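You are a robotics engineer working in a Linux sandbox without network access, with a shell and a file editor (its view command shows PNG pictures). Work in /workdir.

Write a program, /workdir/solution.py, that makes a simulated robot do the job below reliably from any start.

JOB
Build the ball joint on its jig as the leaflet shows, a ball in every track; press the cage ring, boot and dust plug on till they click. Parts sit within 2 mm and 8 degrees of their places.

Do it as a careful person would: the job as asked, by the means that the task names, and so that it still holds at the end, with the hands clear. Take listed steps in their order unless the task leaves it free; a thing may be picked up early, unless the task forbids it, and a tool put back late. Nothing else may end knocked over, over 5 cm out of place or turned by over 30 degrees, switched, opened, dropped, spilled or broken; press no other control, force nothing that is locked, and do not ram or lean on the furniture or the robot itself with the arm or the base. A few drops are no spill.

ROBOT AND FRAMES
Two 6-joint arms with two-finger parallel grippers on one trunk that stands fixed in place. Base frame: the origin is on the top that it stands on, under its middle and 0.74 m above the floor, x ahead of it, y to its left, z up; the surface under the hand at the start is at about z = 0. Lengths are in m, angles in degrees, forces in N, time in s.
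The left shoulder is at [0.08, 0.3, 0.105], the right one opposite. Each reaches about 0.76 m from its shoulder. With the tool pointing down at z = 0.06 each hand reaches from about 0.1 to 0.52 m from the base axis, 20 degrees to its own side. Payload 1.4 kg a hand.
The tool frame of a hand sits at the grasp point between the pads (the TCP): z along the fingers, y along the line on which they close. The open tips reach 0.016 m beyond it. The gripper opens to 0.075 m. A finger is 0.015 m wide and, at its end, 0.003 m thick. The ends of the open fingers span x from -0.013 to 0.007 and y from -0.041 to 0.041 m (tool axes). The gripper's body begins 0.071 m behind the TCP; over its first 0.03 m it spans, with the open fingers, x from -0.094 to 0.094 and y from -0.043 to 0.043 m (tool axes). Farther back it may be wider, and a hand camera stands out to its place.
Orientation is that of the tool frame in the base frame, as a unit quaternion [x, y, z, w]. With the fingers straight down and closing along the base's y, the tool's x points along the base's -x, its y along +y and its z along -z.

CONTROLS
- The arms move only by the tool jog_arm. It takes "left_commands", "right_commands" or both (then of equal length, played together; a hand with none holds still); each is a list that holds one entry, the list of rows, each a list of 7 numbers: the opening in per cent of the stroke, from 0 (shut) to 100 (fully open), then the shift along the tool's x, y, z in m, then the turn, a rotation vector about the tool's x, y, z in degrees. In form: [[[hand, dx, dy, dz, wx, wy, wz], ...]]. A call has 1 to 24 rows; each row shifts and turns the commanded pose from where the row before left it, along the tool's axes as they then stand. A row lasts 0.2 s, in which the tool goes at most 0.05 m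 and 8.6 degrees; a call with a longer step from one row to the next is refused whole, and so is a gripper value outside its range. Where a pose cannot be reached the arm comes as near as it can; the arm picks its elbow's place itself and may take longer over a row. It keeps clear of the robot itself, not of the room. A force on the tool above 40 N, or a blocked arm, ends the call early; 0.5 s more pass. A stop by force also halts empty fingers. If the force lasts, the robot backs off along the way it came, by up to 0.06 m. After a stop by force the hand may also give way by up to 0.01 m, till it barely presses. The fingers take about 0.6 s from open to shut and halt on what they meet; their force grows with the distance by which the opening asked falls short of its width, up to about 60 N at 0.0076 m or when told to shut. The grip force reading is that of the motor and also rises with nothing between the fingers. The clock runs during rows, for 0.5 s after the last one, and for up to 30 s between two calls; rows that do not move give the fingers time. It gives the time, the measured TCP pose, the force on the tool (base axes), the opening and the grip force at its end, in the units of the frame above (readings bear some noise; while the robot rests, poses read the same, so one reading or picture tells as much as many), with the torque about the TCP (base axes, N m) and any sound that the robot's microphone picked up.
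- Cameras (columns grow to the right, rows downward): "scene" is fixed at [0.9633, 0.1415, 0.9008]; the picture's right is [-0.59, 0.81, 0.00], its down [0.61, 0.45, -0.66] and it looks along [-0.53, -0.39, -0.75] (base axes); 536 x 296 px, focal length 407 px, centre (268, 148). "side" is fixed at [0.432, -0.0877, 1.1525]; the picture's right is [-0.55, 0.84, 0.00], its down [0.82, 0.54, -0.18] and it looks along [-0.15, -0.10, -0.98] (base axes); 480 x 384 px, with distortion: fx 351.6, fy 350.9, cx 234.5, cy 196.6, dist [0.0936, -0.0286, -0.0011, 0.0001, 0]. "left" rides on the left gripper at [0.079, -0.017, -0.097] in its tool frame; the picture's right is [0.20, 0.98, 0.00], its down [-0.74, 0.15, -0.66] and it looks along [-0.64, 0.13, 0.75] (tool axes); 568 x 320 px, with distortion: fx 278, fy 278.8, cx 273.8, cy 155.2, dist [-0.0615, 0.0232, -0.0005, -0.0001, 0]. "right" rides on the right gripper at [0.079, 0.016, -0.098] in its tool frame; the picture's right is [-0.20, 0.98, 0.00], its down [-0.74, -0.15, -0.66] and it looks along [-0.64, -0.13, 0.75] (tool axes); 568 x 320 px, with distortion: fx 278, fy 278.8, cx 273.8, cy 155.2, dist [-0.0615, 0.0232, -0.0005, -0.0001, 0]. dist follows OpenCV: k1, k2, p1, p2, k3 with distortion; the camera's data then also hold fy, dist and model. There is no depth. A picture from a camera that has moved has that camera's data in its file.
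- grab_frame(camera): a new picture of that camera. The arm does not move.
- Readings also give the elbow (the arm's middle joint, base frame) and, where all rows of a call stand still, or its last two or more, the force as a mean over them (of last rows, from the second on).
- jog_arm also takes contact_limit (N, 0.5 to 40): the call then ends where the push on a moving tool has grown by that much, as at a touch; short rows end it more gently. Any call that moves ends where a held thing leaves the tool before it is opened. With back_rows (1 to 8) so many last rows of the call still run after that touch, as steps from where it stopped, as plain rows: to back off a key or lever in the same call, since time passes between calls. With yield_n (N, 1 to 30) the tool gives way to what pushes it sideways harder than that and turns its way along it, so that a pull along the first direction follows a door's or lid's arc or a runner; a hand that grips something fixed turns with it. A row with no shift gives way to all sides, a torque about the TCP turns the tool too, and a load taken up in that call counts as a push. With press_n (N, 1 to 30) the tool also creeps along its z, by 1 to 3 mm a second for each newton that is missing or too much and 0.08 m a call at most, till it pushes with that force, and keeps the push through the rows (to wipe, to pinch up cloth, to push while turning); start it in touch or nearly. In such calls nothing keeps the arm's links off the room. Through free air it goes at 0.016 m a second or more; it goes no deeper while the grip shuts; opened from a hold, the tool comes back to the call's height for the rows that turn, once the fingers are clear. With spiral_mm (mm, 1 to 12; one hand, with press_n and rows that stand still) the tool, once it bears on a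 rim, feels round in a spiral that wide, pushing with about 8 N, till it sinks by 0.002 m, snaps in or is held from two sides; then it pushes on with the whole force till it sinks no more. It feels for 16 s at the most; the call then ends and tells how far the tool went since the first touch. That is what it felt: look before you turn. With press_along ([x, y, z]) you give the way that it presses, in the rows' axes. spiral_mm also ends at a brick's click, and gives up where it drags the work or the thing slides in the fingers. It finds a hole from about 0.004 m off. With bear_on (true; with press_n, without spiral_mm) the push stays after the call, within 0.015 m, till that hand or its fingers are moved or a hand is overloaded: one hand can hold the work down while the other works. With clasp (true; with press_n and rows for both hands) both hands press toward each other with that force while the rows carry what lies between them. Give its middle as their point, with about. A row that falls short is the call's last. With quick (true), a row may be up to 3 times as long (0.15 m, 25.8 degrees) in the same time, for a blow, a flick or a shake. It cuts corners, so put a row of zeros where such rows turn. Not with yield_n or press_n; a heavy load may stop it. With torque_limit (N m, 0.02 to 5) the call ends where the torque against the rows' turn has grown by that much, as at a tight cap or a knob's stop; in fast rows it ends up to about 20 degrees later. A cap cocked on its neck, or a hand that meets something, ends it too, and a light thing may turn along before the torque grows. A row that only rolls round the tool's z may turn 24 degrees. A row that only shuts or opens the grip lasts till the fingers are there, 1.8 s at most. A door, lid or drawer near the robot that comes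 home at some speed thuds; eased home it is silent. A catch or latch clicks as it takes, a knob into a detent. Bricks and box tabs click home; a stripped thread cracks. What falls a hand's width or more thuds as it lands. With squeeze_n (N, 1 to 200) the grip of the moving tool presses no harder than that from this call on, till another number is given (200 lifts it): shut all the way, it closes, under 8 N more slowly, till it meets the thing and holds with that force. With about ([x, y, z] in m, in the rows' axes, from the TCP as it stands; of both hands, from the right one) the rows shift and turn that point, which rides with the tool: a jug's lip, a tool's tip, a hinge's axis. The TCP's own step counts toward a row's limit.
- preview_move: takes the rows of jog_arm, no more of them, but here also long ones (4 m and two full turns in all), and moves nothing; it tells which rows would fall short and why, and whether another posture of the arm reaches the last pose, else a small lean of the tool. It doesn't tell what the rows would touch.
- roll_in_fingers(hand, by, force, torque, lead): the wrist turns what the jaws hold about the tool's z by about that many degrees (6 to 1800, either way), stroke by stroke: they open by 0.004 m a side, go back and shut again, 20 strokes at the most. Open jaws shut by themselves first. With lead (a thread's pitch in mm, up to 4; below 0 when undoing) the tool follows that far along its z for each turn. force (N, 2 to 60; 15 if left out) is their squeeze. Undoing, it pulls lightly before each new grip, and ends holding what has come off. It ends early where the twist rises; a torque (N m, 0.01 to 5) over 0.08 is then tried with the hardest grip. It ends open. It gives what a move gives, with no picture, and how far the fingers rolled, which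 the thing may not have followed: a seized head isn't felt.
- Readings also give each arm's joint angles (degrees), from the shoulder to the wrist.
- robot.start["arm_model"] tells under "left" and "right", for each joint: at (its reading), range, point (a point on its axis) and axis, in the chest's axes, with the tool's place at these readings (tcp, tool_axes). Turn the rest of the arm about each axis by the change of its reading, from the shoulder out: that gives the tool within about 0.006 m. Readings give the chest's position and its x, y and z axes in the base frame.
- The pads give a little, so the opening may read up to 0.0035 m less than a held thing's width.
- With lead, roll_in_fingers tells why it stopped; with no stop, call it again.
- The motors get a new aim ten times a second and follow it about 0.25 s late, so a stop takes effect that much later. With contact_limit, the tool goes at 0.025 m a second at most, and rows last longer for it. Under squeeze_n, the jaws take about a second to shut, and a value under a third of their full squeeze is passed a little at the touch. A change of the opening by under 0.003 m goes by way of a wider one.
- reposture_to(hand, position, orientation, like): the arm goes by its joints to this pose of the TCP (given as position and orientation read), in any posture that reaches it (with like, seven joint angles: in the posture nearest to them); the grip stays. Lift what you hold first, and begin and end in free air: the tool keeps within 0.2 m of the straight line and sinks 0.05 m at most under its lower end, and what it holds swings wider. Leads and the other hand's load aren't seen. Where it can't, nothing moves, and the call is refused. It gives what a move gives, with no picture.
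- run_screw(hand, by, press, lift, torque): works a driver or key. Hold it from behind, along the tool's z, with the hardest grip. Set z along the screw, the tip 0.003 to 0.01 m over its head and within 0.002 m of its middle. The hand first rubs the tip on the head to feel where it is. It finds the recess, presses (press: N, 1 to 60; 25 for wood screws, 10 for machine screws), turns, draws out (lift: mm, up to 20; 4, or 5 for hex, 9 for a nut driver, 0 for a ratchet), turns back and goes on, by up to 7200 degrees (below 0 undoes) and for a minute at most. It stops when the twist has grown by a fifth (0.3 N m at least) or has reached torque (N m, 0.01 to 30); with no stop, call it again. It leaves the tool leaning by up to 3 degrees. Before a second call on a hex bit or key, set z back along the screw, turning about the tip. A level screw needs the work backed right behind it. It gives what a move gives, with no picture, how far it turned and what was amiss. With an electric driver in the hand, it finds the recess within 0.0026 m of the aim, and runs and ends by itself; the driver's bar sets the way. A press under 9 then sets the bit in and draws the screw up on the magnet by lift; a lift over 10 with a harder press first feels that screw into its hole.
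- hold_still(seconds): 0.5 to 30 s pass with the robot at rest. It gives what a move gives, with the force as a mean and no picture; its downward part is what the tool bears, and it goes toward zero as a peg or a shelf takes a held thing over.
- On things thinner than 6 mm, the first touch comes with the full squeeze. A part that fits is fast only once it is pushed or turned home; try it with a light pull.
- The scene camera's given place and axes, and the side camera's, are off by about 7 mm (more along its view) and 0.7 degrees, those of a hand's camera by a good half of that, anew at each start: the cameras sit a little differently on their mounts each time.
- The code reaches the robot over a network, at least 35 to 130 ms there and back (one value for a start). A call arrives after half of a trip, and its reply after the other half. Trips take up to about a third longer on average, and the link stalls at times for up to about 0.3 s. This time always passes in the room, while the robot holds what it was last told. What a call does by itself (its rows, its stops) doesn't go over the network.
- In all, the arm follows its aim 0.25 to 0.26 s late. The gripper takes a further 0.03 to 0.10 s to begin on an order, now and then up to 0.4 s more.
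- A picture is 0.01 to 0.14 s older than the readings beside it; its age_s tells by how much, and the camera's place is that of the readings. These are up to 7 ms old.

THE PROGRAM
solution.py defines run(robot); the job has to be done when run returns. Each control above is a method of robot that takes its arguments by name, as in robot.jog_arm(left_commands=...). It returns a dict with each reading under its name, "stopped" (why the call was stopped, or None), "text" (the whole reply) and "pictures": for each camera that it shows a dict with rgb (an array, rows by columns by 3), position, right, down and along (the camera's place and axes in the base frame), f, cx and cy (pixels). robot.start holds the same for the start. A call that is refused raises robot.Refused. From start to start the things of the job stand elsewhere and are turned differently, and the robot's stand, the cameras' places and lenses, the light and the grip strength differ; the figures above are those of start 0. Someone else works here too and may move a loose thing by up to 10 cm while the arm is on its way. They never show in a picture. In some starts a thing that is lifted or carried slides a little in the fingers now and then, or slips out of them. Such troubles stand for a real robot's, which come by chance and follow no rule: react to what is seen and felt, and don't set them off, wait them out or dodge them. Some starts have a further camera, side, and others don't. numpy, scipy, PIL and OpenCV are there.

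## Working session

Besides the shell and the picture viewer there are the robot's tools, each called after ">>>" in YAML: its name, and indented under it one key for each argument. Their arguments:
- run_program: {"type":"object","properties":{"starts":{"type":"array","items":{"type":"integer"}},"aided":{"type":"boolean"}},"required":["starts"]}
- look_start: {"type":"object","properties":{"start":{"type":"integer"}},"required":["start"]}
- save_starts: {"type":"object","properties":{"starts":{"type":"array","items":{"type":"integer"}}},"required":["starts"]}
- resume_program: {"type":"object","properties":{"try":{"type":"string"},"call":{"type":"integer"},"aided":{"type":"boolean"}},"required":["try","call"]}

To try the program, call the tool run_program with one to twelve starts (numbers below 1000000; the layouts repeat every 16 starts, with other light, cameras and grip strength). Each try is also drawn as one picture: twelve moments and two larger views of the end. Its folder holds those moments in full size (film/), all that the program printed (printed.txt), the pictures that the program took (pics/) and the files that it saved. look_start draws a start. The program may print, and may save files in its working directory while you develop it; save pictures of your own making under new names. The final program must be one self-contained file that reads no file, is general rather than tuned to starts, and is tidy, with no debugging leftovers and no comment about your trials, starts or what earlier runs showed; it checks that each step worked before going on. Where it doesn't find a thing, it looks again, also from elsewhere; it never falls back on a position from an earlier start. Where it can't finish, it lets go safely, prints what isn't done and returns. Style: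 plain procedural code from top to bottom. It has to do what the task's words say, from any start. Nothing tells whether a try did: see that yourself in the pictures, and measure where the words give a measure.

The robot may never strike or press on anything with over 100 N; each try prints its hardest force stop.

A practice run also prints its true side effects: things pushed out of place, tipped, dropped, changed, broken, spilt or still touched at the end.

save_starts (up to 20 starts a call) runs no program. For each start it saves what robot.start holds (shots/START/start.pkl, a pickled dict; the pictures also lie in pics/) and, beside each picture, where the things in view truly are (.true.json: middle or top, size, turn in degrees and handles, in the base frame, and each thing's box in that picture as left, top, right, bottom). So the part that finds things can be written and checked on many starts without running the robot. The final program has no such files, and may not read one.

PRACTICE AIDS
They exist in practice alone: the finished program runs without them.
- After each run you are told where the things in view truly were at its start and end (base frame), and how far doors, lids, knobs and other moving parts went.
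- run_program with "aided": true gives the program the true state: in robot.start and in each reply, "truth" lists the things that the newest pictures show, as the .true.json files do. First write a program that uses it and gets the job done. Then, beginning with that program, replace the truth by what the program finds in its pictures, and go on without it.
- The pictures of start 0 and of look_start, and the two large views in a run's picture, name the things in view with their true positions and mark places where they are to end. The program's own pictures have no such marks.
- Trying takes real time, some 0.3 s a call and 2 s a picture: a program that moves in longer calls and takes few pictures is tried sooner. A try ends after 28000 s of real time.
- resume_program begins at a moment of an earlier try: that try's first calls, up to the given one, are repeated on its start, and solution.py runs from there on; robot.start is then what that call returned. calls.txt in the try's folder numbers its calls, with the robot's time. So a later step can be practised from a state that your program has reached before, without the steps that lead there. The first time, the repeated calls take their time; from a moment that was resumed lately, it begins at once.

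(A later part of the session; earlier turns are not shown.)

```bash
cd /workdir && cat src/p08*.py
```

```text
# ---------------------------------------------------------------- finding the jig

NEARLY_SHUT = 0.003
JIG_FLOOR = spread(0.15, 0.12)


def bird_view(view, image, corner, size, z, cell):
    """An image of the view as seen from above at the height z; rows run along x, columns along y."""
    x, y = np.meshgrid(corner[0] + np.arange(size[0]) * cell, corner[1] + np.arange(size[1]) * cell, indexing="ij")
    return sample(image, project(view, np.dstack([x, y, np.full(x.shape, z)])))


def peaks(scores, count, apart):
    """Cells of the highest local maxima."""
    cells = np.argwhere((scores == ndimage.maximum_filter(scores, apart)) & (scores > 0))
    return cells[np.argsort(-scores[tuple(cells.T)])[:count]]


def blue_plates(views):
    """Poses, up to a quarter turn, at which the views show something like the jig's blue plate; best first."""
    corner, cell, seen = np.array([-0.3, -0.7]), 0.004, 0
    for view in views:
        red, green, blue = cv2.split(view["rgb"].astype(np.float32))
        seen = seen + bird_view(view, np.float32((blue > 1.35 * red) & (blue > 1.1 * green) & (blue > 45)), corner, (300, 350), 0.01, cell)
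    x, y = np.meshgrid(*[np.arange(-28, 29) * cell] * 2, indexing="ij")
    angles, scores = np.arange(0, 90, 5) * DEG, []
    for a in angles:
        edge = np.maximum(abs(x * np.cos(a) + y * np.sin(a)), abs(y * np.cos(a) - x * np.sin(a)))
        plate, middle, round_it = (edge < 0.059) & (np.hypot(x, y) > 0.043), np.hypot(x, y) < 0.03, (edge > 0.064) & (edge < 0.085)
        scores.append(cv2.filter2D(seen, -1, np.float32(plate / plate.sum() - 0.7 * middle / middle.sum() - round_it / round_it.sum())))
    best, which = np.max(scores, 0), np.argmax(scores, 0)
    poses = [shift(*(corner + found * cell)) @ turn("z", angles[which[tuple(found)]])
             for found in peaks(best, 4, 61) if best[tuple(found)] > 0.12]
    return [pose for pose in poses if min(np.linalg.norm(pose[:3, 3] - shoulder(hand)) for hand in SIDE) < 0.6]


def label_contrast(view, pose):
    """How much less blue the plate is where its label belongs than on the opposite side."""
    strip = np.array([(x, y, 10) for x in (-52, -50, -48) for y in range(-26, 27, 4)]) * MM
    shares = []
    for points in (apply(pose, strip), apply(pose, strip * [-1, 1, 1])):
        points = points[in_sight(view, points, [{"kind": "jig", "pose": pose}])]
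        red, _, blue = sample(view["rgb"], project(view, points)).astype(float).T
        shares.append(np.mean(blue > 1.35 * red + 8) if len(points) > 8 else 0.5)
    return shares[1] - shares[0]


def refresh(job):
    """Bring the things' poses up to date; they are kept relative to the jig, or to the tool that holds them."""
    for thing in job["things"]:
        thing["pose"] = true_tool(job, thing["hand"]) @ thing["in_tool"] if thing["place"] == "hand" else jig_pose(job) @ thing["from_jig"]


def set_pose(job, thing, pose):
    thing.update(pose=pose, from_jig=inverse(jig_pose(job)) @ pose)
    return thing


def sightings(job, hand, postures, points):
    """Which points each posture's camera has in its picture beside the shut fingers, their distances and steepness."""
    cameras = tool_pose(hand, postures) @ mount(job, hand)
    offsets = points - cameras[:, None, :3, 3]
    lens = job[hand]["lens"]
    pixels = project(lens, offsets @ cameras[:, :3, :3])
    distances = np.linalg.norm(offsets, axis=2)
    seen = in_picture(lens, pixels, 16) & (sample(lens["blind"], pixels, cv2.INTER_NEAREST) == 0)
    return seen, distances, -offsets[..., 2] / distances


def go_to_best(job, hand, postures, merits, tries=25):
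    """Move to the best of the postures that is free and can be reached."""
    order = np.argsort(-merits)[:400]
    order = order[merits[order] > 0]
    if len(order):
        free = gaps(job, hand, postures[order], job[hand]["opening"], job[hand]["held"]).min(1) > MARGIN
        for index in order[free][:tries]:
            if travel(job, hand, postures[index], effort=20):
                return True
    return False


def jig_merits(job, hand, postures, pose):
    """How well each posture shows a jig at this pose."""
    marks = np.array([(x, y, 10) for x in (-62, 0, 62) for y in (-62, 0, 62)] + [(0, 0, 50)]) * MM
    seen, distances, steepness = sightings(job, hand, postures, apply(pose, marks))
    return seen.mean(1) ** 4 * np.minimum(steepness[:, 4], 0.8) / np.maximum(distances[:, 4], 0.2)


def check_jig(job, hand, view=None, variants=None):
    """Correct the readings by the jig, with what is mounted on it, in a picture."""
    view = look(job, hand) if view is None else view
    refresh(job)
    jig, relative = job["things"][0], seen_by(job, hand, lambda state: jig_pose(job, state))
    mounted = [thing for thing in job["things"][1:] if thing["place"] == "jig"]
    others = [thing for thing in job["things"] if thing["place"] != "jig"]
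    fit = locate(view, jig, uncertainty(job, relative) + JIG_FLOOR, others, mounted, variants)
    note(job, "jig", view, fit)
    if fit is None or fit["score"] < 0.5 or fit["points"] < 60:
        return False
    learn(job, view, fit, relative, JIG_FLOOR)
    refresh(job)
    return True


def recognise_jig(job, hand):
    """Look for the jig in a new picture of this hand and take its place into the filter."""
    view, best = look(job, hand), (0.0, None)
    for rough in blue_plates([view]):
        for quarter in turn("z", np.arange(2) * np.pi / 2):
            fit = locate(view, {"kind": "jig", "pose": rough @ quarter}, spread((5, 5, 10), (3, 3, 4)), variants=list(turn("z", np.arange(-6, 7, 3) * DEG)))
            if fit is not None and fit["score"] > 0.58 and fit["points"] > 200:
                contrast = label_contrast(view, fit["pose"])
                note(job, "recognise %.2f" % contrast, view, fit)
                if abs(contrast) > 0.3 and fit["score"] + abs(contrast) > best[0]:
                    best = fit["score"] + abs(contrast), fit["pose"] @ turn("z", np.pi * (contrast < 0))
    if best[1] is None:
        return False
    job["state"][JIG_PLACE] = best[1][0, 3], best[1][1, 3], yaw_of(best[1])
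    job["things"] = [{"kind": "jig", "place": "jig", "from_jig": np.eye(4)}]
    return check_jig(job, hand, view, list(turn("z", np.arange(-4, 5, 2) * DEG)))


def wake(job, hand):
    """Get an arm ready for use: find its camera's mount and shut the fingers, so that they hide little."""
    arm = job[hand]
    if "bank" in arm:
        return
    set_grip(job, hand, STROKE)
    if not any(learn_mount(job, hand) for _ in range(2)):
        print("the %s camera did not find its fingers; going on with its nominal place" % hand)
    set_grip(job, hand, NEARLY_SHUT)
    view = look(job, hand)
    arm["lens"] = dict(view, camera=np.eye(4), blind=cv2.dilate(np.uint8(view["fingers"]), np.ones((15, 15))))
    arm["bank"] = posture_bank(job, hand)


def tucked_postures(job, hand):
    """Postures drawn in toward the shoulder along the arm's present bearing, which are safe before anything is known."""
    now = true_tool(job, hand)[:3, 3]
    bearing, poses = np.arctan2(*(now - shoulder(hand))[1::-1]), []
    for radius in (0.14, 0.17, 0.2, 0.24):
        for heading in np.arange(-110, 111, 10) * DEG:
            for pitch in np.arange(-30, 21, 10) * DEG:
                place = shoulder(hand)[:2] + radius * np.array([np.cos(bearing), np.sin(bearing)])
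                poses.append(shift(*place, 0.16) @ pointing(bearing + heading, pitch))
    postures = joints_for(hand, np.array(poses))
    return postures[(joint_room(postures) > 5 * DEG) & (postures[:, 1] > -35 * DEG)]


def find_jig(job):
    """Find the jig roughly with the fixed cameras, then closely with a hand; else look all round with both."""
    robot = job["robot"]
    fixed = [name for name in robot.start["pictures"] if name not in SIDE]
    pictures = [robot.start["pictures"][name] for name in fixed]
    for attempt in range(3):
        places = blue_plates([make_view(picture) for picture in pictures])
        if attempt:
            places += [shift(x, y) for x, y in ((0.3, 0.0), (0.28, 0.25), (0.28, -0.25), (0.45, 0.12), (0.45, -0.12))]
        for place in places:
            hands = sorted(SIDE, key=lambda hand: np.linalg.norm(place[:3, 3] - shoulder(hand)))
            for hand in hands[:1 + min(attempt, 1)]:
                wake(job, hand)
                postures = tucked_postures(job, hand)
                merits = jig_merits(job, hand, postures, place) * job["dice"].uniform(1, 1 + attempt, len(postures))
                if go_to_best(job, hand, postures, merits + 1e-6) and recognise_jig(job, hand):
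                    return hand
        pictures = [robot.grab_frame(camera=name)["pictures"][name] for name in fixed]
    raise Trouble("the jig was not found")


def calibrate(job, hand, count=5):
    """Look at the jig from postures that differ much, till the arm's errors are known; gives the views."""
    wake(job, hand)
    arm, views, looked_from = job[hand], [], []
    for _ in range(2 * count):
        novelty = np.ones(len(arm["bank"]))
        for earlier in looked_from:
            novelty = np.minimum(novelty, np.linalg.norm((arm["bank"] - earlier) * [1, 1, 1, 1, 1, 0.6], axis=1) / 1.5)
        if not go_to_best(job, hand, arm["bank"], novelty * np.sqrt(jig_merits(job, hand, arm["bank"], jig_pose(job)))):
            break
        looked_from.append(true_joints(job, hand))
        view = look(job, hand)
        if check_jig(job, hand, view, list(turn("z", np.arange(-6, 7, 3) * DEG)) if len(views) < 2 else None):
            views.append((view, inverse(jig_pose(job))))
        if len(views) == count:
            break
    if len(views) < 2:
        raise Trouble("the %s camera could not make out the jig" % hand)
    arm["calibrated"] = True
    return [dict(view, camera=jig_pose(job) @ to_jig @ view["camera"], tool=jig_pose(job) @ to_jig @ view["tool"]) for view, to_jig in views]


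def note(job, what, view, fit):
    if "note" in job:
        job["note"](what, view, fit)
```

```bash
cd /workdir && cat src/p09*.py
```

```text
# ---------------------------------------------------------------- telling things from the bench

def hues(view):
    """Per pixel: how green, how blue against red, and how bright it is, on a log scale."""
    red, green, blue = cv2.split(np.log(cv2.GaussianBlur(view["rgb"].astype(np.float32), (0, 0), 1.3) + 4))
    return np.dstack([green - (red + blue) / 2, blue - red, green])


def mark_bare(job, view):
    """Mark the pixels that show bare bench, by the hue that prevails in front of the jig."""
    view["hues"] = hues(view)
    pixels = project(view, job["front spots"])
    pixels = pixels[in_picture(view, pixels)]
    samples = job[view["hand"]].setdefault("bench samples", [])
    samples += list(sample(view["hues"], pixels[sample(np.uint8(view["fingers"]), pixels) == 0]))
    table = np.array(samples[-1500:]).reshape(-1, 3)
    bench = np.median(table, 0)
    for reach in (3, 1.5, 1):
        bench = np.median(table[np.linalg.norm((table - bench)[:, :2] / [0.015, 0.03], axis=1) < reach + 1], 0)
    view["hues"] -= np.float32(bench)
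    calm = cv2.GaussianBlur(view["energy"], (0, 0), 1.0) < 30
    view["bare"] = (np.linalg.norm(view["hues"][..., :2] / [0.018, 0.04], axis=2) < 1) & (view["hues"][..., 2] > -0.8) & calm & ~view["fingers"]


def chart_view(job, view):
    """Enter the bare bench of a view in the chart; behind the jig only where it is seen from the front."""
    chart, eye = job["chart"], view["camera"][:3, 3]
    offsets = chart["local"] - apply(inverse(jig_pose(job)), eye)
    bare = cv2.erode(np.uint8(view["bare"]), np.ones((3, 3)), borderValue=0)
    frontal = (chart["local"][..., 0] < LEAFLET_LINE) | (offsets[..., 0] > 0.8 * abs(offsets[..., 1]))
    seen = sample(bare, project(view, apply(jig_pose(job), chart["local"])), cv2.INTER_NEAREST) > 0
    chart["bare"] |= seen & frontal & (np.linalg.norm(offsets, axis=2) < 0.6)


# ---------------------------------------------------------------- spotting parts
#
# A thing on the bench carries a merit, which tells how sure it is that the thing is there.

RIMS = {"outer race": [(39.5, 25.6), (39.5, 0)], "ball cage": [(27.85, 0), (23.7, 2.7)],
        "inner race": [(15.15, 33), (8.8, 33), (22.35, 19.6)], "cage ring": [(27.6, 11), (23.8, 11), (27.6, 0)],
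        "boot": [(43.3, 0), (43.3, 7), (15.6, 69), (11.1, 69)], "dust plug": [(14.85, 11), (7.4, 28.6)]}
LEAST_SCORE = {"outer race": 0.5, "ball cage": 0.55, "inner race": 0.4, "cage ring": 0.62, "boot": 0.52, "dust plug": 0.5}
BALL, PLATE, WORKPLACE = 7.5 * MM, 10 * MM, 0.55


def rim_matches(view, kinds):
    """Places on the bench at which the picture shows circles like those of these kinds of part."""
    cell, layers, found = 0.002, {}, []
    corner = view["camera"][:2, 3] + view["camera"][:2, 2] * 0.3 - 0.45
    image = np.dstack([view["tones"], view["energy"] / (view["energy"] + 16) * ~view["fingers"]])
    x, y = np.meshgrid(*[np.arange(-25, 26) * cell / MM] * 2, indexing="ij")
    waves = np.cos(2 * np.arctan2(y, x)), np.sin(2 * np.arctan2(y, x))
    for kind in kinds:
        total = 0
        for radius, z in RIMS[kind]:
            if z not in layers:
                flat = bird_view(view, image, corner, (450, 450), z * MM, cell)
                gx, gy = cv2.Sobel(flat[..., :3], -1, 0, 1), cv2.Sobel(flat[..., :3], -1, 1, 0)
                weight = flat[..., 3] / ((gx * gx + gy * gy).sum(2) + 1)
                layers[z] = (gx * gx - gy * gy).sum(2) * weight, 2 * (gx * gy).sum(2) * weight
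            band = np.exp(-((np.hypot(x, y) - radius) / 1.8) ** 2)
            for layer, wave in zip(layers[z], waves):
                total = total + cv2.filter2D(layer, -1, np.float32(band * wave / band.sum())) / len(RIMS[kind])
        found += [(kind, corner + peak * cell) for peak in peaks(total, 3, 11) if total[tuple(peak)] > 0.15]
    return found


def part_merit(view, kind, fit):
    """Above 0 if a fit is good enough, and in the right colours, to be such a part."""
    if fit is None or fit["points"] < 45:
        return -1.0
    green, blue, _ = sample(view["hues"], project(view, apply(fit["pose"], fit["edges"][:, :3]))).T
    if kind == "dust plug":
        coloured = np.median(green) < -0.12
    elif kind == "boot":
        coloured = np.percentile(blue, 15) < -0.2
    elif kind == "cage ring" or kind == "ball cage":
        coloured = np.median(green) > -0.12 and np.median(blue) < 0.15
    else:
        coloured = np.median(green) > -0.12 and abs(np.median(blue)) < 0.2
    return fit["score"] - LEAST_SCORE[kind] if coloured else -1.0


def ball_cues(view, middles):
    """What speaks for and against a ball with its middle at each point of a grid."""
    pixels, toward = np.float32(project(view, middles)), middles - view["camera"][:3, 3]
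    across = np.cross(toward, [1e-6, 0, 1])
    right, up = (np.float32(project(view, middles + BALL * axis / np.linalg.norm(axis, axis=-1, keepdims=True)) - pixels)
                 for axis in (across, np.cross(across, toward)))
    outward = [right * np.float32(np.cos(a)) + up * np.float32(np.sin(a)) for a in np.arange(16) * np.pi / 8]

    def ring(image, size):
        return sum(sample(image, pixels + size * way) for way in outward) / len(outward)

    outlined = 0
    for way, tangent in zip(outward, outward[4:] + outward[:4]):
        u, v = np.moveaxis(tangent, -1, 0)
        outlined = outlined + (sample(view["grain"], pixels + way) * np.dstack([v * v - u * u, -2 * u * v])).sum(2) / (u * u + v * v + 1e-9)
    green, blue, light = cv2.split(view["hues"])
    bench, plate = np.exp(-(green / 0.03) ** 2 - (blue / 0.07) ** 2), np.clip((blue - 0.3) * 3, 0, 1)
    busy = view["energy"] / (view["energy"] + 30)
    return np.dstack([outlined / len(outward), ring(bench, 1.7), ring(plate, 1.7), ring(plate, 0.7), ring(busy, 0.55),
                      ring(np.clip((light - 0.25) * 5, 0, 1), 0.75), np.tanh(ring(light, 0.3)) ** 2, np.ones(pixels.shape[:2])])


def ball_odds(view, middles):
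    """Log odds for a ball at each point of a grid."""
    return ball_cues(view, middles) @ [14.0, 7.0, 3.5, -15.0, 6.5, -6.5, -8.0, -13.5]


def over_plate(job, points):
    return (abs(apply(inverse(jig_pose(job)), points)[..., :2]) < [0.056, 0.062]).all(-1)


def spot_balls(job, view):
    """Places and log odds of what looks like a ball and is no other known thing."""
    height, width = view["rgb"].shape[:2]
    pixels, eye = np.dstack(np.meshgrid(np.arange(width), np.arange(height))), view["camera"][:3, 3]
    low, high = on_level(view, pixels, BALL), on_level(view, pixels, BALL + PLATE)
    middles = np.where(over_plate(job, high)[:, None], high, low).reshape(height, width, 3)
    usable = (np.linalg.norm(middles - eye, axis=2) < 0.55) & in_picture(view, pixels, 10)
    usable &= np.linalg.norm(middles - jig_pose(job)[:3, 3], axis=2) < WORKPLACE
    usable &= cv2.dilate(np.uint8(view["fingers"]), np.ones((9, 9))) == 0
    odds = ball_odds(view, middles)
    cells = tuple(peaks((odds + 2) * usable, 12, 13).T)
    points, odds = middles[cells], odds[cells]
    for thing in job["things"]:
        if thing["kind"] != "ball":
            size = 0.044 if thing["kind"] == "jig" else SHAPES[thing["kind"]]["radius"] + (thing["place"] == "bench") * 8 * MM
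            apart = (np.linalg.norm((points - thing["pose"][:3, 3])[:, :2], axis=1) > size) & ~behind_thing(points, eye, thing)
            points, odds = points[apart], odds[apart]
    return zip(points, odds)


def forget(job, thing):
    job["things"] = [other for other in job["things"] if other is not thing]


def on_bench(job, kind=None):
    return [thing for thing in job["things"] if thing["place"] == "bench" and kind in (None, thing["kind"])]


def near(job, pose, distance):
    return [thing for thing in on_bench(job) if np.linalg.norm((thing["pose"] - pose)[:2, 3]) < distance]


def on_leaflet(job, view, pose, radius):
    """Whether something seen behind the jig has no bare bench round it, and so is only a picture."""
    pixels = project(view, apply(pose, circle(radius / MM + 14, 0)[:, :3] * MM))
    return (inverse(jig_pose(job)) @ pose)[0, 3] > LEAFLET_LINE and sample(np.float32(view["bare"]), pixels).mean() < 0.25


def enter_parts(job, view):
    """Enter the parts that a view shows; where two claim the same place, the better fit stays."""
    used = [thing["kind"] for thing in job["things"] if thing["place"] != "bench"]
    for kind, place in rim_matches(view, [kind for kind in RIMS if kind not in used]):
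        pose = shift(*place)
        distance = np.linalg.norm(pose[:3, 3] - view["camera"][:3, 3])
        if distance > 0.6 or np.linalg.norm(place - jig_pose(job)[:2, 3]) > WORKPLACE:
            continue
        if over_plate(job, pose[:3, 3]) or on_leaflet(job, view, pose, SHAPES[kind]["radius"]):
            continue
        fit = locate(view, {"kind": kind, "pose": pose}, spread((3, 3, 3), (1, 1, 6)), job["things"][:1], variants=headings(kind, 10 * DEG))
        merit = part_merit(view, kind, fit)
        if merit > 0:
            merit *= min(1.0, fit["points"] / len(SHAPES[kind]["edges"]) * 2.5)
            rivals = near(job, pose, SHAPES[kind]["radius"] + 8 * MM)
            if all(rival["kind"] == "ball" or rival["score"] + rival["merit"] < fit["score"] + merit for rival in rivals):
                for rival in rivals:
                    forget(job, rival)
                part = {"kind": kind, "place": "bench", "merit": merit, "score": fit["score"]}
                job["things"].append(set_pose(job, part, upright(fit["pose"], 0.0)))


def line_of_sight(job, view, point):
    """The eye and the direction to a point, in the jig's frame."""
    eye, point = apply(inverse(jig_pose(job)), [view["camera"][:3, 3], point])
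    return eye, (point - eye) / np.linalg.norm(point - eye)


def meeting_point(sights, foot, sureness):
    """The middle of a ball that best suits lines of sight and the height of its foot, and by how much it misses them."""
    eyes, ways = np.array(sights).transpose(1, 0, 2)
    across = np.eye(3) - ways[:, :, None] * ways[:, None]
    rows, targets = np.vstack([*across, [0, 0, sureness]]), np.r_[(across @ eyes[..., None]).ravel(), (foot + BALL) * sureness]
    middle = np.linalg.lstsq(rows, targets, rcond=None)[0]
    return middle, np.linalg.norm(rows @ middle - targets)


def add_sight(job, ball, sight):
    """Place a ball by its latest lines of sight, on the bench or on a plate, whichever suits them."""
    sights = ball.get("sights", [])[-5:] + [sight]
    if min(meeting_point(sights, foot, 9)[1] for foot in (0, PLATE)) > 3.5 * MM * np.sqrt(len(sights)):
        sights = [sight]
    (low, low_miss), (high, high_miss) = (meeting_point(sights, foot, 9) for foot in (0, PLATE))
    raised_up = ball.get("raised") or over_plate(job, apply(jig_pose(job), high)) or low_miss > 1.5 * high_miss + 2 * MM
    ball.update(sights=sights, foot=PLATE * raised_up)
    return set_pose(job, ball, shift(*apply(jig_pose(job), high if raised_up else low)) @ shift(z=-BALL))


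def spots_round(ball, reach):
    """A grid of places at which a ball's middle may be."""
    steps = np.arange(-reach, reach, 0.7 * MM)
    return ball["pose"][:3, 3] + np.dstack([*np.meshgrid(steps, steps), np.full((len(steps),) * 2, BALL)])


def enter_balls(job, view):
    """Enter the balls that a view shows, and doubt those that it should show and does not."""
    eye, missed = view["camera"][:3, 3], on_bench(job, "ball")
    for middle, odds in spot_balls(job, view):
        pose, merit = shift(*middle) @ shift(z=-BALL), min(odds + 1.5, 5) / 20
        known = [ball for ball in near(job, pose, 0.02) if ball["kind"] == "ball"]
        if any(np.linalg.norm((jig_pose(job) @ decoy - pose)[:2, 3]) < 0.015 for decoy in job["decoys"]):
            merit -= SURE
        if not known and merit > 0 and not on_leaflet(job, view, pose, BALL):
            job["things"].append(add_sight(job, {"kind": "ball", "place": "bench", "merit": merit}, line_of_sight(job, view, middle)))
        elif known and any(known[0] is ball for ball in missed):
            if merit > 0.1:
                add_sight(job, known[0], line_of_sight(job, view, middle))
            known[0]["merit"] = min(known[0]["merit"] + merit, 0.5)
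            missed = [ball for ball in missed if ball is not known[0]]
    for ball in missed:
        rim = ball["pose"][:3, 3] + np.array([(-14, 0, 8), (14, 0, 8), (0, -14, 8), (0, 14, 8)]) * MM
        if np.linalg.norm(rim[0] - eye) < 0.45 and in_sight(view, rim, [thing for thing in job["things"] if thing is not ball]).all():
            ball["merit"] -= 0.1 if ball["merit"] < 0.3 or ball_odds(view, spots_round(ball, 8 * MM)).max() < -5 else 0
        if ball["merit"] <= 0:
            forget(job, ball)


# ---------------------------------------------------------------- searching the bench

SURE = 0.12


def start_search(job):
    """Spots on the bench, each with the chance that a part lies there unseen."""
    x, y = (grid.ravel() for grid in np.meshgrid(np.arange(-0.4, 0.33, 0.03), np.arange(-0.6, 0.61, 0.03)))
    spots = apply(jig_pose(job), np.c_[x, y, 0 * x])
    within = (np.min([np.linalg.norm(spots - shoulder(hand), axis=1) for hand in SIDE], 0) < 0.72) & (np.hypot(x, y) < WORKPLACE)
    job["spots"], job["decoys"] = spots[within], []
    job["front spots"] = spots[(abs(x + 0.04) < 0.2) & (abs(y) < 0.45) & (np.hypot(x, y) > 0.09)]
    job["doubt"] = job["usual"] = (np.exp(-(np.hypot(x, y) / 0.34) ** 2) * np.where((x > LEAFLET_LINE) | (x < -0.3), 0.4, 1))[within]


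def insight(job, hand, postures):
    """The chance that each posture's picture reveals a ball on each spot."""
    seen, distances, steepness = sightings(job, hand, postures, job["spots"])
    return seen * np.interp(distances, [0.3, 0.45, 0.65], [0.85, 0.55, 0.0]) * np.interp(steepness, [0.25, 0.55], [0.3, 1])


def observe(job, view):
    """Take in all that a view shows of the bench."""
    refresh(job)
    mark_bare(job, view)
    chart_view(job, view)
    enter_parts(job, view)
    enter_balls(job, view)
    chart_obstacles(job)
    shown = insight(job, view["hand"], view["joints"][None])[0] * in_sight(view, job["spots"] + [0, 0, BALL], standing(job))
    job["doubt"] = job["doubt"] * (1 - shown) + 0.01 * job["usual"]
    note(job, "observe", view, None)


def make_ready(job, hand):
    """Correct an arm's readings before its first use, and take in what its camera saw meanwhile."""
    if "calibrated" not in job[hand]:
        for view in calibrate(job, hand):
            observe(job, view)


def park(job, hand):
    """Draw an arm in and up, away from the jig and from the other arm."""
    arm = job[hand]
    wake(job, hand)
    places = tool_pose(hand, arm["bank"])[:, :3, 3]
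    away = np.minimum(np.linalg.norm(places - jig_pose(job)[:3, 3], axis=1), 0.32) + 0.5 * np.minimum(places[:, 1] * SIDE[hand], 0.45)
    merits = 1 + away + np.minimum(places[:, 2], 0.15) - np.maximum(np.linalg.norm(places - shoulder(hand), axis=1), 0.22)
    arm["parked"] = go_to_best(job, hand, arm["bank"], merits - 0.02 * abs(arm["bank"] - true_joints(job, hand)).max(1))


def take_turn(job, hand, postures=None):
    """Make way for an arm: the other one is parked if it has been used or is near these postures."""
    other = OTHER[hand]
    in_the_way = postures is not None and gaps(job, hand, postures, STROKE)[:, OTHER_ARM].min() < 0.03
    if not job[other].get("parked") and (in_the_way or "calibrated" in job[other]):
        park(job, other)
    job[hand]["parked"] = False
    make_ready(job, hand)


def search_once(job, hands):
    """Look at the bench from where most is to be learnt."""
    choices = []
    for hand in hands:
        wake(job, hand)
        bank = job[hand]["bank"]
        merits = insight(job, hand, bank) @ job["doubt"] / (1 + 0.08 * abs(bank - true_joints(job, hand)).max(1))
        choices.append((merits.max() * (1 if "calibrated" in job[hand] else 0.4), hand, merits))
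    for _, hand, merits in sorted(choices, key=lambda choice: -choice[0]):
        take_turn(job, hand)
        set_grip(job, hand, NEARLY_SHUT)
        if go_to_best(job, hand, job[hand]["bank"], merits):
            observe(job, look(job, hand))
            return
    raise Trouble("no arm can get to a place to look from")


def suspect(job, place, reach):
    """Parts may lie unseen round a place."""
    job["doubt"] = job["doubt"] + 2 * np.exp(-(np.linalg.norm((job["spots"] - place)[:, :2], axis=1) / reach) ** 2)


def missing(job):
    """The kinds of which too few have been found."""
    sure = [thing["kind"] for thing in job["things"] if thing["place"] != "bench" or thing["merit"] > SURE * (thing["kind"] == "ball")]
    return [kind for kind in RIMS if kind not in sure] + ["ball"] * (6 - sure.count("ball"))
```

```bash
cd /workdir && cat src/p10*.py src/p11*.py
```

```text
# ---------------------------------------------------------------- choosing how to hold a part
#
# Per kind: height of the finger tips above the part's foot and width between the pads (mm),
# and the pitches of the tool that will do (degrees).

GRIPS = {"outer race": (10.0, 11.4, range(0, 41, 5)), "ball cage": (8.0, 55.7, range(-10, 46, 5)),
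         "inner race": (22.5, 30.3, range(-10, 46, 5)), "ball": (1.2, 15.0, range(-30, 46, 5)),
         "cage ring": (4.5, 55.2, range(-10, 46, 5)), "boot": (52.0, 31.2, range(-10, 51, 5)),
         "dust plug": (15.5, 14.8, range(-10, 46, 5))}
SPARE = 7 * MM


def grasps(kind):
    """Tool poses in a part's frame: (families, headings, 4, 4). A family differs only by the part's symmetry."""
    height, _, pitches = GRIPS[kind]
    depth = 0.45 * (SHAPES[kind]["height"] / MM - height)
    around = turn("z", np.pi / 2 + np.arange(0, 360, 60 if kind in ("outer race", "ball cage") else 15) * DEG)
    families = []
    for aside in (-33.8, 33.8) if kind == "outer race" else (0.0,):
        for pitch in np.array(pitches) * DEG:
            back = depth * (np.tan(min(41 * DEG - pitch, 50 * DEG)) - np.tan(pitch)) / 2
            tip = np.array([-back, aside, height + 6.6 * abs(np.sin(pitch))]) * MM
            families.append(around @ shift(*tip) @ pointing(0, pitch) @ shift(0.7 * MM, 0, -TIP))
    return np.array(families)


def open_width(kind):
    return GRIPS[kind][1] * MM + 2 * SPARE


def pose_costs(job, hand, poses, rise, opening, skip=()):
    """How awkward it is to come down to each tool pose from that far above; infinite where it cannot be done."""
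    flat = poses.reshape(-1, 4, 4)
    joints = joints_for(hand, np.array([shift(z=rise * part) @ flat for part in (0, 0.3, 1)]))
    room, costs = joint_room(joints).min(0), np.full(len(flat), np.inf)
    fine = room > 3 * DEG
    if fine.any():
        apart = np.array([gaps(job, hand, level[fine], opening, skip=skip) for level in joints])
        clutter, solid = apart[..., 0].min(0), apart[..., 3:].min((0, 2))
        reach = np.linalg.norm(flat[fine, :2, 3] - shoulder(hand)[:2], axis=1)
        costs[fine] = ((np.arccos(-flat[fine, 2, 2]) / (25 * DEG)) ** 2 + 6 * DEG / room[fine] + (reach / 0.45) ** 2
                       + np.clip((0.008 - clutter) / 0.01, 0, 3) + np.where(solid > -0.7 * MM, 3 * MM / (solid.clip(0) + 2 * MM), np.inf)
                       + 3 * (apart[..., LEAFLET_AND_WALL].min((0, 2)) < 0.02)
                       + np.clip((0.022 - apart[..., BODY].min((0, 2))) / 0.006, 0, 4) + 0.5 * (joints[0, fine, 5] / np.pi) ** 2)
    return costs.reshape(poses.shape[:-2])


def pick_rise(thing):
    """How far above its grasp the tool first stops to look."""
    foot, kind = thing["pose"][2, 3], thing["kind"]
    return max(SHAPES[kind]["height"] + 0.02, CLUTTER + 0.015 - foot) - GRIPS[kind][0] * MM


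def pick_costs(job, hand, thing):
    return pose_costs(job, hand, thing["pose"] @ grasps(thing["kind"]), pick_rise(thing), open_width(thing["kind"]), [thing])


# ---------------------------------------------------------------- where parts go
#
# Per kind, heights of the part's foot on the jig (mm): where it sits, where it begins to meet
# the work, and where it passes over it.

HEIGHTS = {"outer race": (19.8, 25.0, 58.0), "ball cage": (25.0, 45.8, 58.0), "inner race": (25.0, 49.0, 58.0),
           "ball": (28.0, 45.8, 68.0), "cage ring": (42.8, 45.8, 68.0), "boot": (41.4, 49.0, 70.0),
           "dust plug": (98.8, 109.0, 120.0)}
TRACK_RADIUS, RACE_TOP = 27.5 * MM, 45.8 * MM


def mounted(job, kind=None):
    return [thing for thing in job["things"] if thing["place"] == "jig" and kind in (None, thing["kind"])]


def free_seats(job, kind):
    """Where such a part's foot belongs, relative to the jig, at the height 0."""
    base = upright(mounted(job, "outer race")[0]["from_jig"], 0.0) if mounted(job, "outer race") else np.eye(4)
    if kind == "ball":
        seats = base @ turn("z", (np.arange(6) + 0.5) * SIXTH) @ shift(TRACK_RADIUS)
        return [seat for seat in seats if all(np.linalg.norm((ball["from_jig"] - seat)[:2, 3]) > 0.01 for ball in mounted(job, "ball"))]
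    if kind == "dust plug":
        return [upright(mounted(job, "boot")[0]["from_jig"], 0.0)]
    return [np.eye(4) if kind == "inner race" else base]


def release_height(kind, holds):
    """How low the part's foot gets before the finger tips, at these tool poses in its frame, come near the outer race."""
    corners = np.array([(x, y * GRIPS[kind][1] / 2, TIP / MM, 1 / MM) for x in (-7.3, 6) for y in (-1, 1)]) * MM
    tips = (holds[..., 2, :] @ corners.T).min(-1)
    return np.maximum(HEIGHTS[kind][0] * MM, (RACE_TOP + 1.2 * MM - tips) * (kind != "outer race"))


def seat_costs(job, hand, kind, seat, holds):
    """Costs of letting a part go over a seat, for tool poses given in the part's frame."""
    poses, loose = jig_pose(job) @ seat @ holds, release_height(kind, holds)
    poses[..., 2, 3] += loose
    return pose_costs(job, hand, poses, HEIGHTS[kind][2] * MM - loose.min(), GRIPS[kind][1] * MM + 6 * MM)


def family_costs(kind, costs):
    """The cost of each family of grasps at its best heading; a ball can be turned any way in the air."""
    return np.full(len(costs), costs.min()) if kind == "ball" else costs.min(1)


def hand_costs(job, hand):
    """It takes time to bring the other arm into play."""
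    return 2.0 if "calibrated" not in job[hand] else 0.7 if job[hand].get("parked") else 0.0


def to_jig_costs(job, hand, kind):
    return np.min([family_costs(kind, seat_costs(job, hand, kind, seat, grasps(kind))) for seat in free_seats(job, kind)], 0)


def free_spots(job, kind):
    """Poses on bare bench with room all round for such a part."""
    room = job["chart"]["distances"][..., 0][chart_cells(job, job["spots"])]
    for thing in standing(job):
        room = np.minimum(room, np.linalg.norm(job["spots"] - thing["pose"][:3, 3], axis=1) - SHAPES[thing["kind"]]["radius"])
    return [shift(*spot) for spot in job["spots"][room > SHAPES[kind]["radius"] + 0.03]]


def plan_move(job, thing, aside=False):
    """The hand and grasp with which to take a thing, and a spot on the bench if it must change hands or grasp there."""
    kind, plans = thing["kind"], []
    taking = {hand: pick_costs(job, hand, thing) + hand_costs(job, hand) for hand in SIDE}
    onward = {hand: to_jig_costs(job, hand, kind) for hand in SIDE}

    def consider(hand, costs, spot=None):
        best = np.unravel_index(costs.argmin(), costs.shape)
        plans.append((costs[best], hand, grasps(kind)[best], spot))

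    for hand in SIDE:
        consider(hand, taking[hand] + onward[hand][:, None] + (np.inf if aside else 0))
    if min(plan[0] for plan in plans) > 16:
        for hand in [hand for hand in SIDE if np.isfinite(taking[hand]).any()]:
            for second in [second for second in SIDE if np.isfinite(onward[second]).any()]:
                def stretch(spot):
                    reaches = [np.linalg.norm(spot[:2, 3] - shoulder(side)[:2]) - 0.3 for side in (hand, second)]
                    return np.dot(reaches, reaches) + 0.1 * np.sum((spot - jig_pose(job))[:2, 3] ** 2)
                for spot in sorted(free_spots(job, kind), key=stretch)[:4]:
                    there = {side: pick_costs(job, side, dict(thing, pose=spot)) for side in (hand, second)}
                    later = (there[second] + onward[second][:, None]).min() + 3
                    consider(hand, taking[hand] + family_costs(kind, there[hand])[:, None] + later, spot)
    best = min(plans, key=lambda plan: plan[0])
    return best[1:] if np.isfinite(best[0]) else None


# ---------------------------------------------------------------- taking a part

def others_than(job, thing):
    return [other for other in job["things"] if other is not thing and other.get("merit", 1) > SURE * (other["kind"] == "ball")]


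def relocate_ball(job, view, ball, reach):
    """Find a ball near where it is thought to be. The views of one approach together tell how far away it is."""
    around = spots_round(ball, reach)
    around = np.vstack([around, around + [0, 0, reach / 2], around - [0, 0, reach / 2]])
    odds = ball_odds(view, around)
    found = shift(*around.reshape(-1, 3)[odds.argmax()]) @ shift(z=-BALL)
    fit = locate(view, dict(ball, pose=found), spread((1, 1, 1), 0.01), others_than(job, ball))
    note(job, "ball %.1f" % odds.max(), view, fit)
    close = reach < 0.01
    if fit is None or odds.max() + 8 * fit["score"] < (-3 if close else 0 if ball["merit"] > 0.3 else 2):
        return False
    sight = line_of_sight(job, view, apply(fit["pose"], [0, 0, BALL]))
    ball["approach"] = ball["approach"] + [sight] if close else [sight]
    if not close:
        add_sight(job, ball, sight)
    set_pose(job, ball, shift(*apply(jig_pose(job), meeting_point(ball["approach"], ball["foot"], 0.35)[0])) @ shift(z=-BALL))
    note(job, "   ball at %s foot %.0f sights %d" % (ball["pose"][:3, 3] / MM, ball["foot"] / MM, len(ball["sights"])), None, None)
    return True


def relocate(job, view, thing, reach):
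    """Find a thing anew within that reach of its place, and correct the arm's height by it."""
    refresh(job)
    mark_bare(job, view)
    kind, others = thing["kind"], others_than(job, thing)
    if kind == "ball":
        return relocate_ball(job, view, thing, reach)
    variants = headings(kind, 7.5 * DEG) if reach > 8 * MM else None
    fit = locate(view, thing, spread((reach / MM / 2.5, reach / MM / 2.5, 3), (0.7, 0.7, 4)), others, variants=variants)
    note(job, kind, view, fit)
    if part_merit(view, kind, fit) <= 0:
        return False
    in_camera, level = inverse(view["camera"]) @ fit["pose"], upright(fit["pose"], 0.0)
    learn(job, view, fit, seen_by(job, view["hand"], lambda state: level), spread((40, 40, 0.6), (0.5, 0.5, 30)))
    refresh(job)
    fit = locate(view, dict(thing, pose=upright(view["camera"] @ in_camera, 0.0)), spread((1.5, 1.5, 0.3), (0.15, 0.15, 2)), others)
    if fit is None:
        return False
    set_pose(job, thing, upright(fit["pose"], 0.0) if SHAPES[kind]["period"] else shift(*fit["pose"][:2, 3]) @ turn("z", yaw_of(thing["pose"])))
    return True


def go_straight(job, hand, pose, pace, push=None):
    path = straight_path(hand, true_tool(job, hand), pose)
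    if joint_room(path).min() < 0:
        raise Mishap("a pose is out of the %s arm's reach" % hand)
    follow(job, hand, path, pace, push)
    refresh(job)


def lift(job, hand, rise):
    """Lift the tool straight up by that much, or as far as the arm reaches."""
    path = straight_path(hand, true_tool(job, hand), shift(z=rise) @ true_tool(job, hand))
    path = path[np.cumprod(joint_room(path) > 0.5 * DEG) > 0]
    if len(path) and rise > 0:
        follow(job, hand, path, SLOW)
    refresh(job)


def holds(job, hand, kind):
    """Whether the fingers stand as far apart as that part is wide."""
    return -4.0 < job[hand]["opening"] / MM - GRIPS[kind][1] < 2.5


def check_held(job, hand, view):
    """Find how a held part sits in the fingers. A ball's outline is too faint for that; its width must do."""
    thing = job[hand]["held"]
    refresh(job)
    if not holds(job, hand, thing["kind"]):
        raise Mishap("the %s is not between the fingers" % thing["kind"])
    if thing["kind"] == "ball":
        note(job, "held ball", view, {"pose": thing["pose"], "edges": seen_edges(view, thing), "score": 0, "points": 0})
        return
    to_thing = adjoint(inverse(thing["in_tool"]) @ shift(z=TIP / 2))
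    for size in (1, 3):
        doubt = to_thing @ spread((1.5 * size, 0.3, 1.5 * size), (0.4 * size, 1.5 * size, 1.5 * size)) @ to_thing.T
        fit = locate(view, thing, doubt)
        note(job, "held " + thing["kind"], view, fit)
        if fit is not None and fit["score"] > LEAST_SCORE[thing["kind"]] - 0.05:
            thing["in_tool"] = inverse(view["tool"]) @ fit["pose"]
            refresh(job)
            return
    raise Mishap("the %s cannot be made out in the fingers" % thing["kind"])


def find_anew(job, hand, thing, reach):
    """Look at a thing once more. If it is gone from its place, the bench round there has to be searched."""
    view = look(job, hand)
    if not relocate(job, view, thing, reach):
        forget(job, thing)
        job["decoys"].append(thing["from_jig"])
        observe(job, view)
        suspect(job, thing["pose"][:3, 3], 0.1)
        raise Mishap("the %s is not where it was seen" % thing["kind"])
    chart_view(job, view)
    chart_obstacles(job)


def on_plate(job):
    return [ball for ball in on_bench(job, "ball") if ball["merit"] > SURE and over_plate(job, ball["pose"][:3, 3])]


def choose_thing(job, kind, aside):
    """The surest thing of a kind that can be taken, and the plan for it; the bench is searched till there is one."""
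    for searches in range(30):
        sure = [thing for thing in on_bench(job, kind) if thing["merit"] > (SURE if kind == "ball" else 0.06) / (1 + searches // 6)]
        if aside:
            sure = on_plate(job)
        for thing in sorted(sure, key=lambda thing: np.linalg.norm(thing["from_jig"][:2, 3]) * (kind == "ball") - 3 * min(thing["merit"], 0.3)):
            plan = plan_move(job, thing, aside)
            if plan is not None:
                return thing, plan
            suspect(job, thing["pose"][:3, 3], 0.08 / (1 + searches))
        if aside and (searches > 2 or not sure):
            break
        search_once(job, SIDE if searches > 2 else [hand for hand in SIDE if "calibrated" in job[hand]])
    raise Trouble("no %s was found within reach" % kind)


def take(job, kind, aside=False):
    """Take a part off the bench. Gives the hand, and a spot on the bench if the part must be passed on there."""
    for _ in range(12):
        thing, (hand, grasp, spot) = choose_thing(job, kind, aside)
        planned = thing["from_jig"]
        if "calibrated" not in job[hand]:
            take_turn(job, hand, joints_for(hand, thing["pose"] @ grasp)[None])
            continue
        above, down = (joints_for(hand, shift(z=rise) @ thing["pose"] @ grasp) for rise in (pick_rise(thing), 0))
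        take_turn(job, hand, np.array([above, down]))
        set_grip(job, hand, open_width(kind))
        if not travel(job, hand, above, onward=[down]):
            bar(job, hand, above)
            continue
        find_anew(job, hand, thing, 0.022)
        moved = inverse(planned) @ thing["from_jig"]
        if np.linalg.norm(moved[:3, 3]) < 0.014 and abs(yaw_of(moved)) < 12 * DEG:
            break
    else:
        raise Mishap("the hand cannot get to the %s" % kind)
    low = max(SHAPES[kind]["height"] + 5 * MM - GRIPS[kind][0] * MM, 0.015)
    go_straight(job, hand, shift(z=low) @ thing["pose"] @ grasp, GENTLE)
    find_anew(job, hand, thing, 6 * MM)
    go_straight(job, hand, thing["pose"] @ grasp, SLOW, push=0)
    find_anew(job, hand, thing, 4 * MM)
    miss = (true_tool(job, hand) - thing["pose"] @ grasp)[:3, 3]
    if np.linalg.norm(miss) > 6 * MM:
        thing["raised"] = miss[2] > 5 * MM
        raise Mishap("the fingers did not get down round the %s" % kind)
    settle(job, hand, thing["pose"] @ grasp, 1.3 * MM, 2)
    set_grip(job, hand, 0.0)
    if not holds(job, hand, kind):
        set_grip(job, hand, open_width(kind))
        raise Mishap("the fingers missed the %s" % kind)
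    in_tool, measured = inverse(grasp), inverse(true_tool(job, hand)) @ thing["pose"]
    in_tool[[0, 2], 3] = measured[[0, 2], 3]
    thing.update(place="hand", hand=hand, in_tool=in_tool, borne=True)
    job[hand]["held"] = thing
    lift(job, hand, 0.015)
    check_held(job, hand, look(job, hand))
    lift(job, hand, CLUTTER + MARGIN - thing["pose"][2, 3])
    return hand, spot
```

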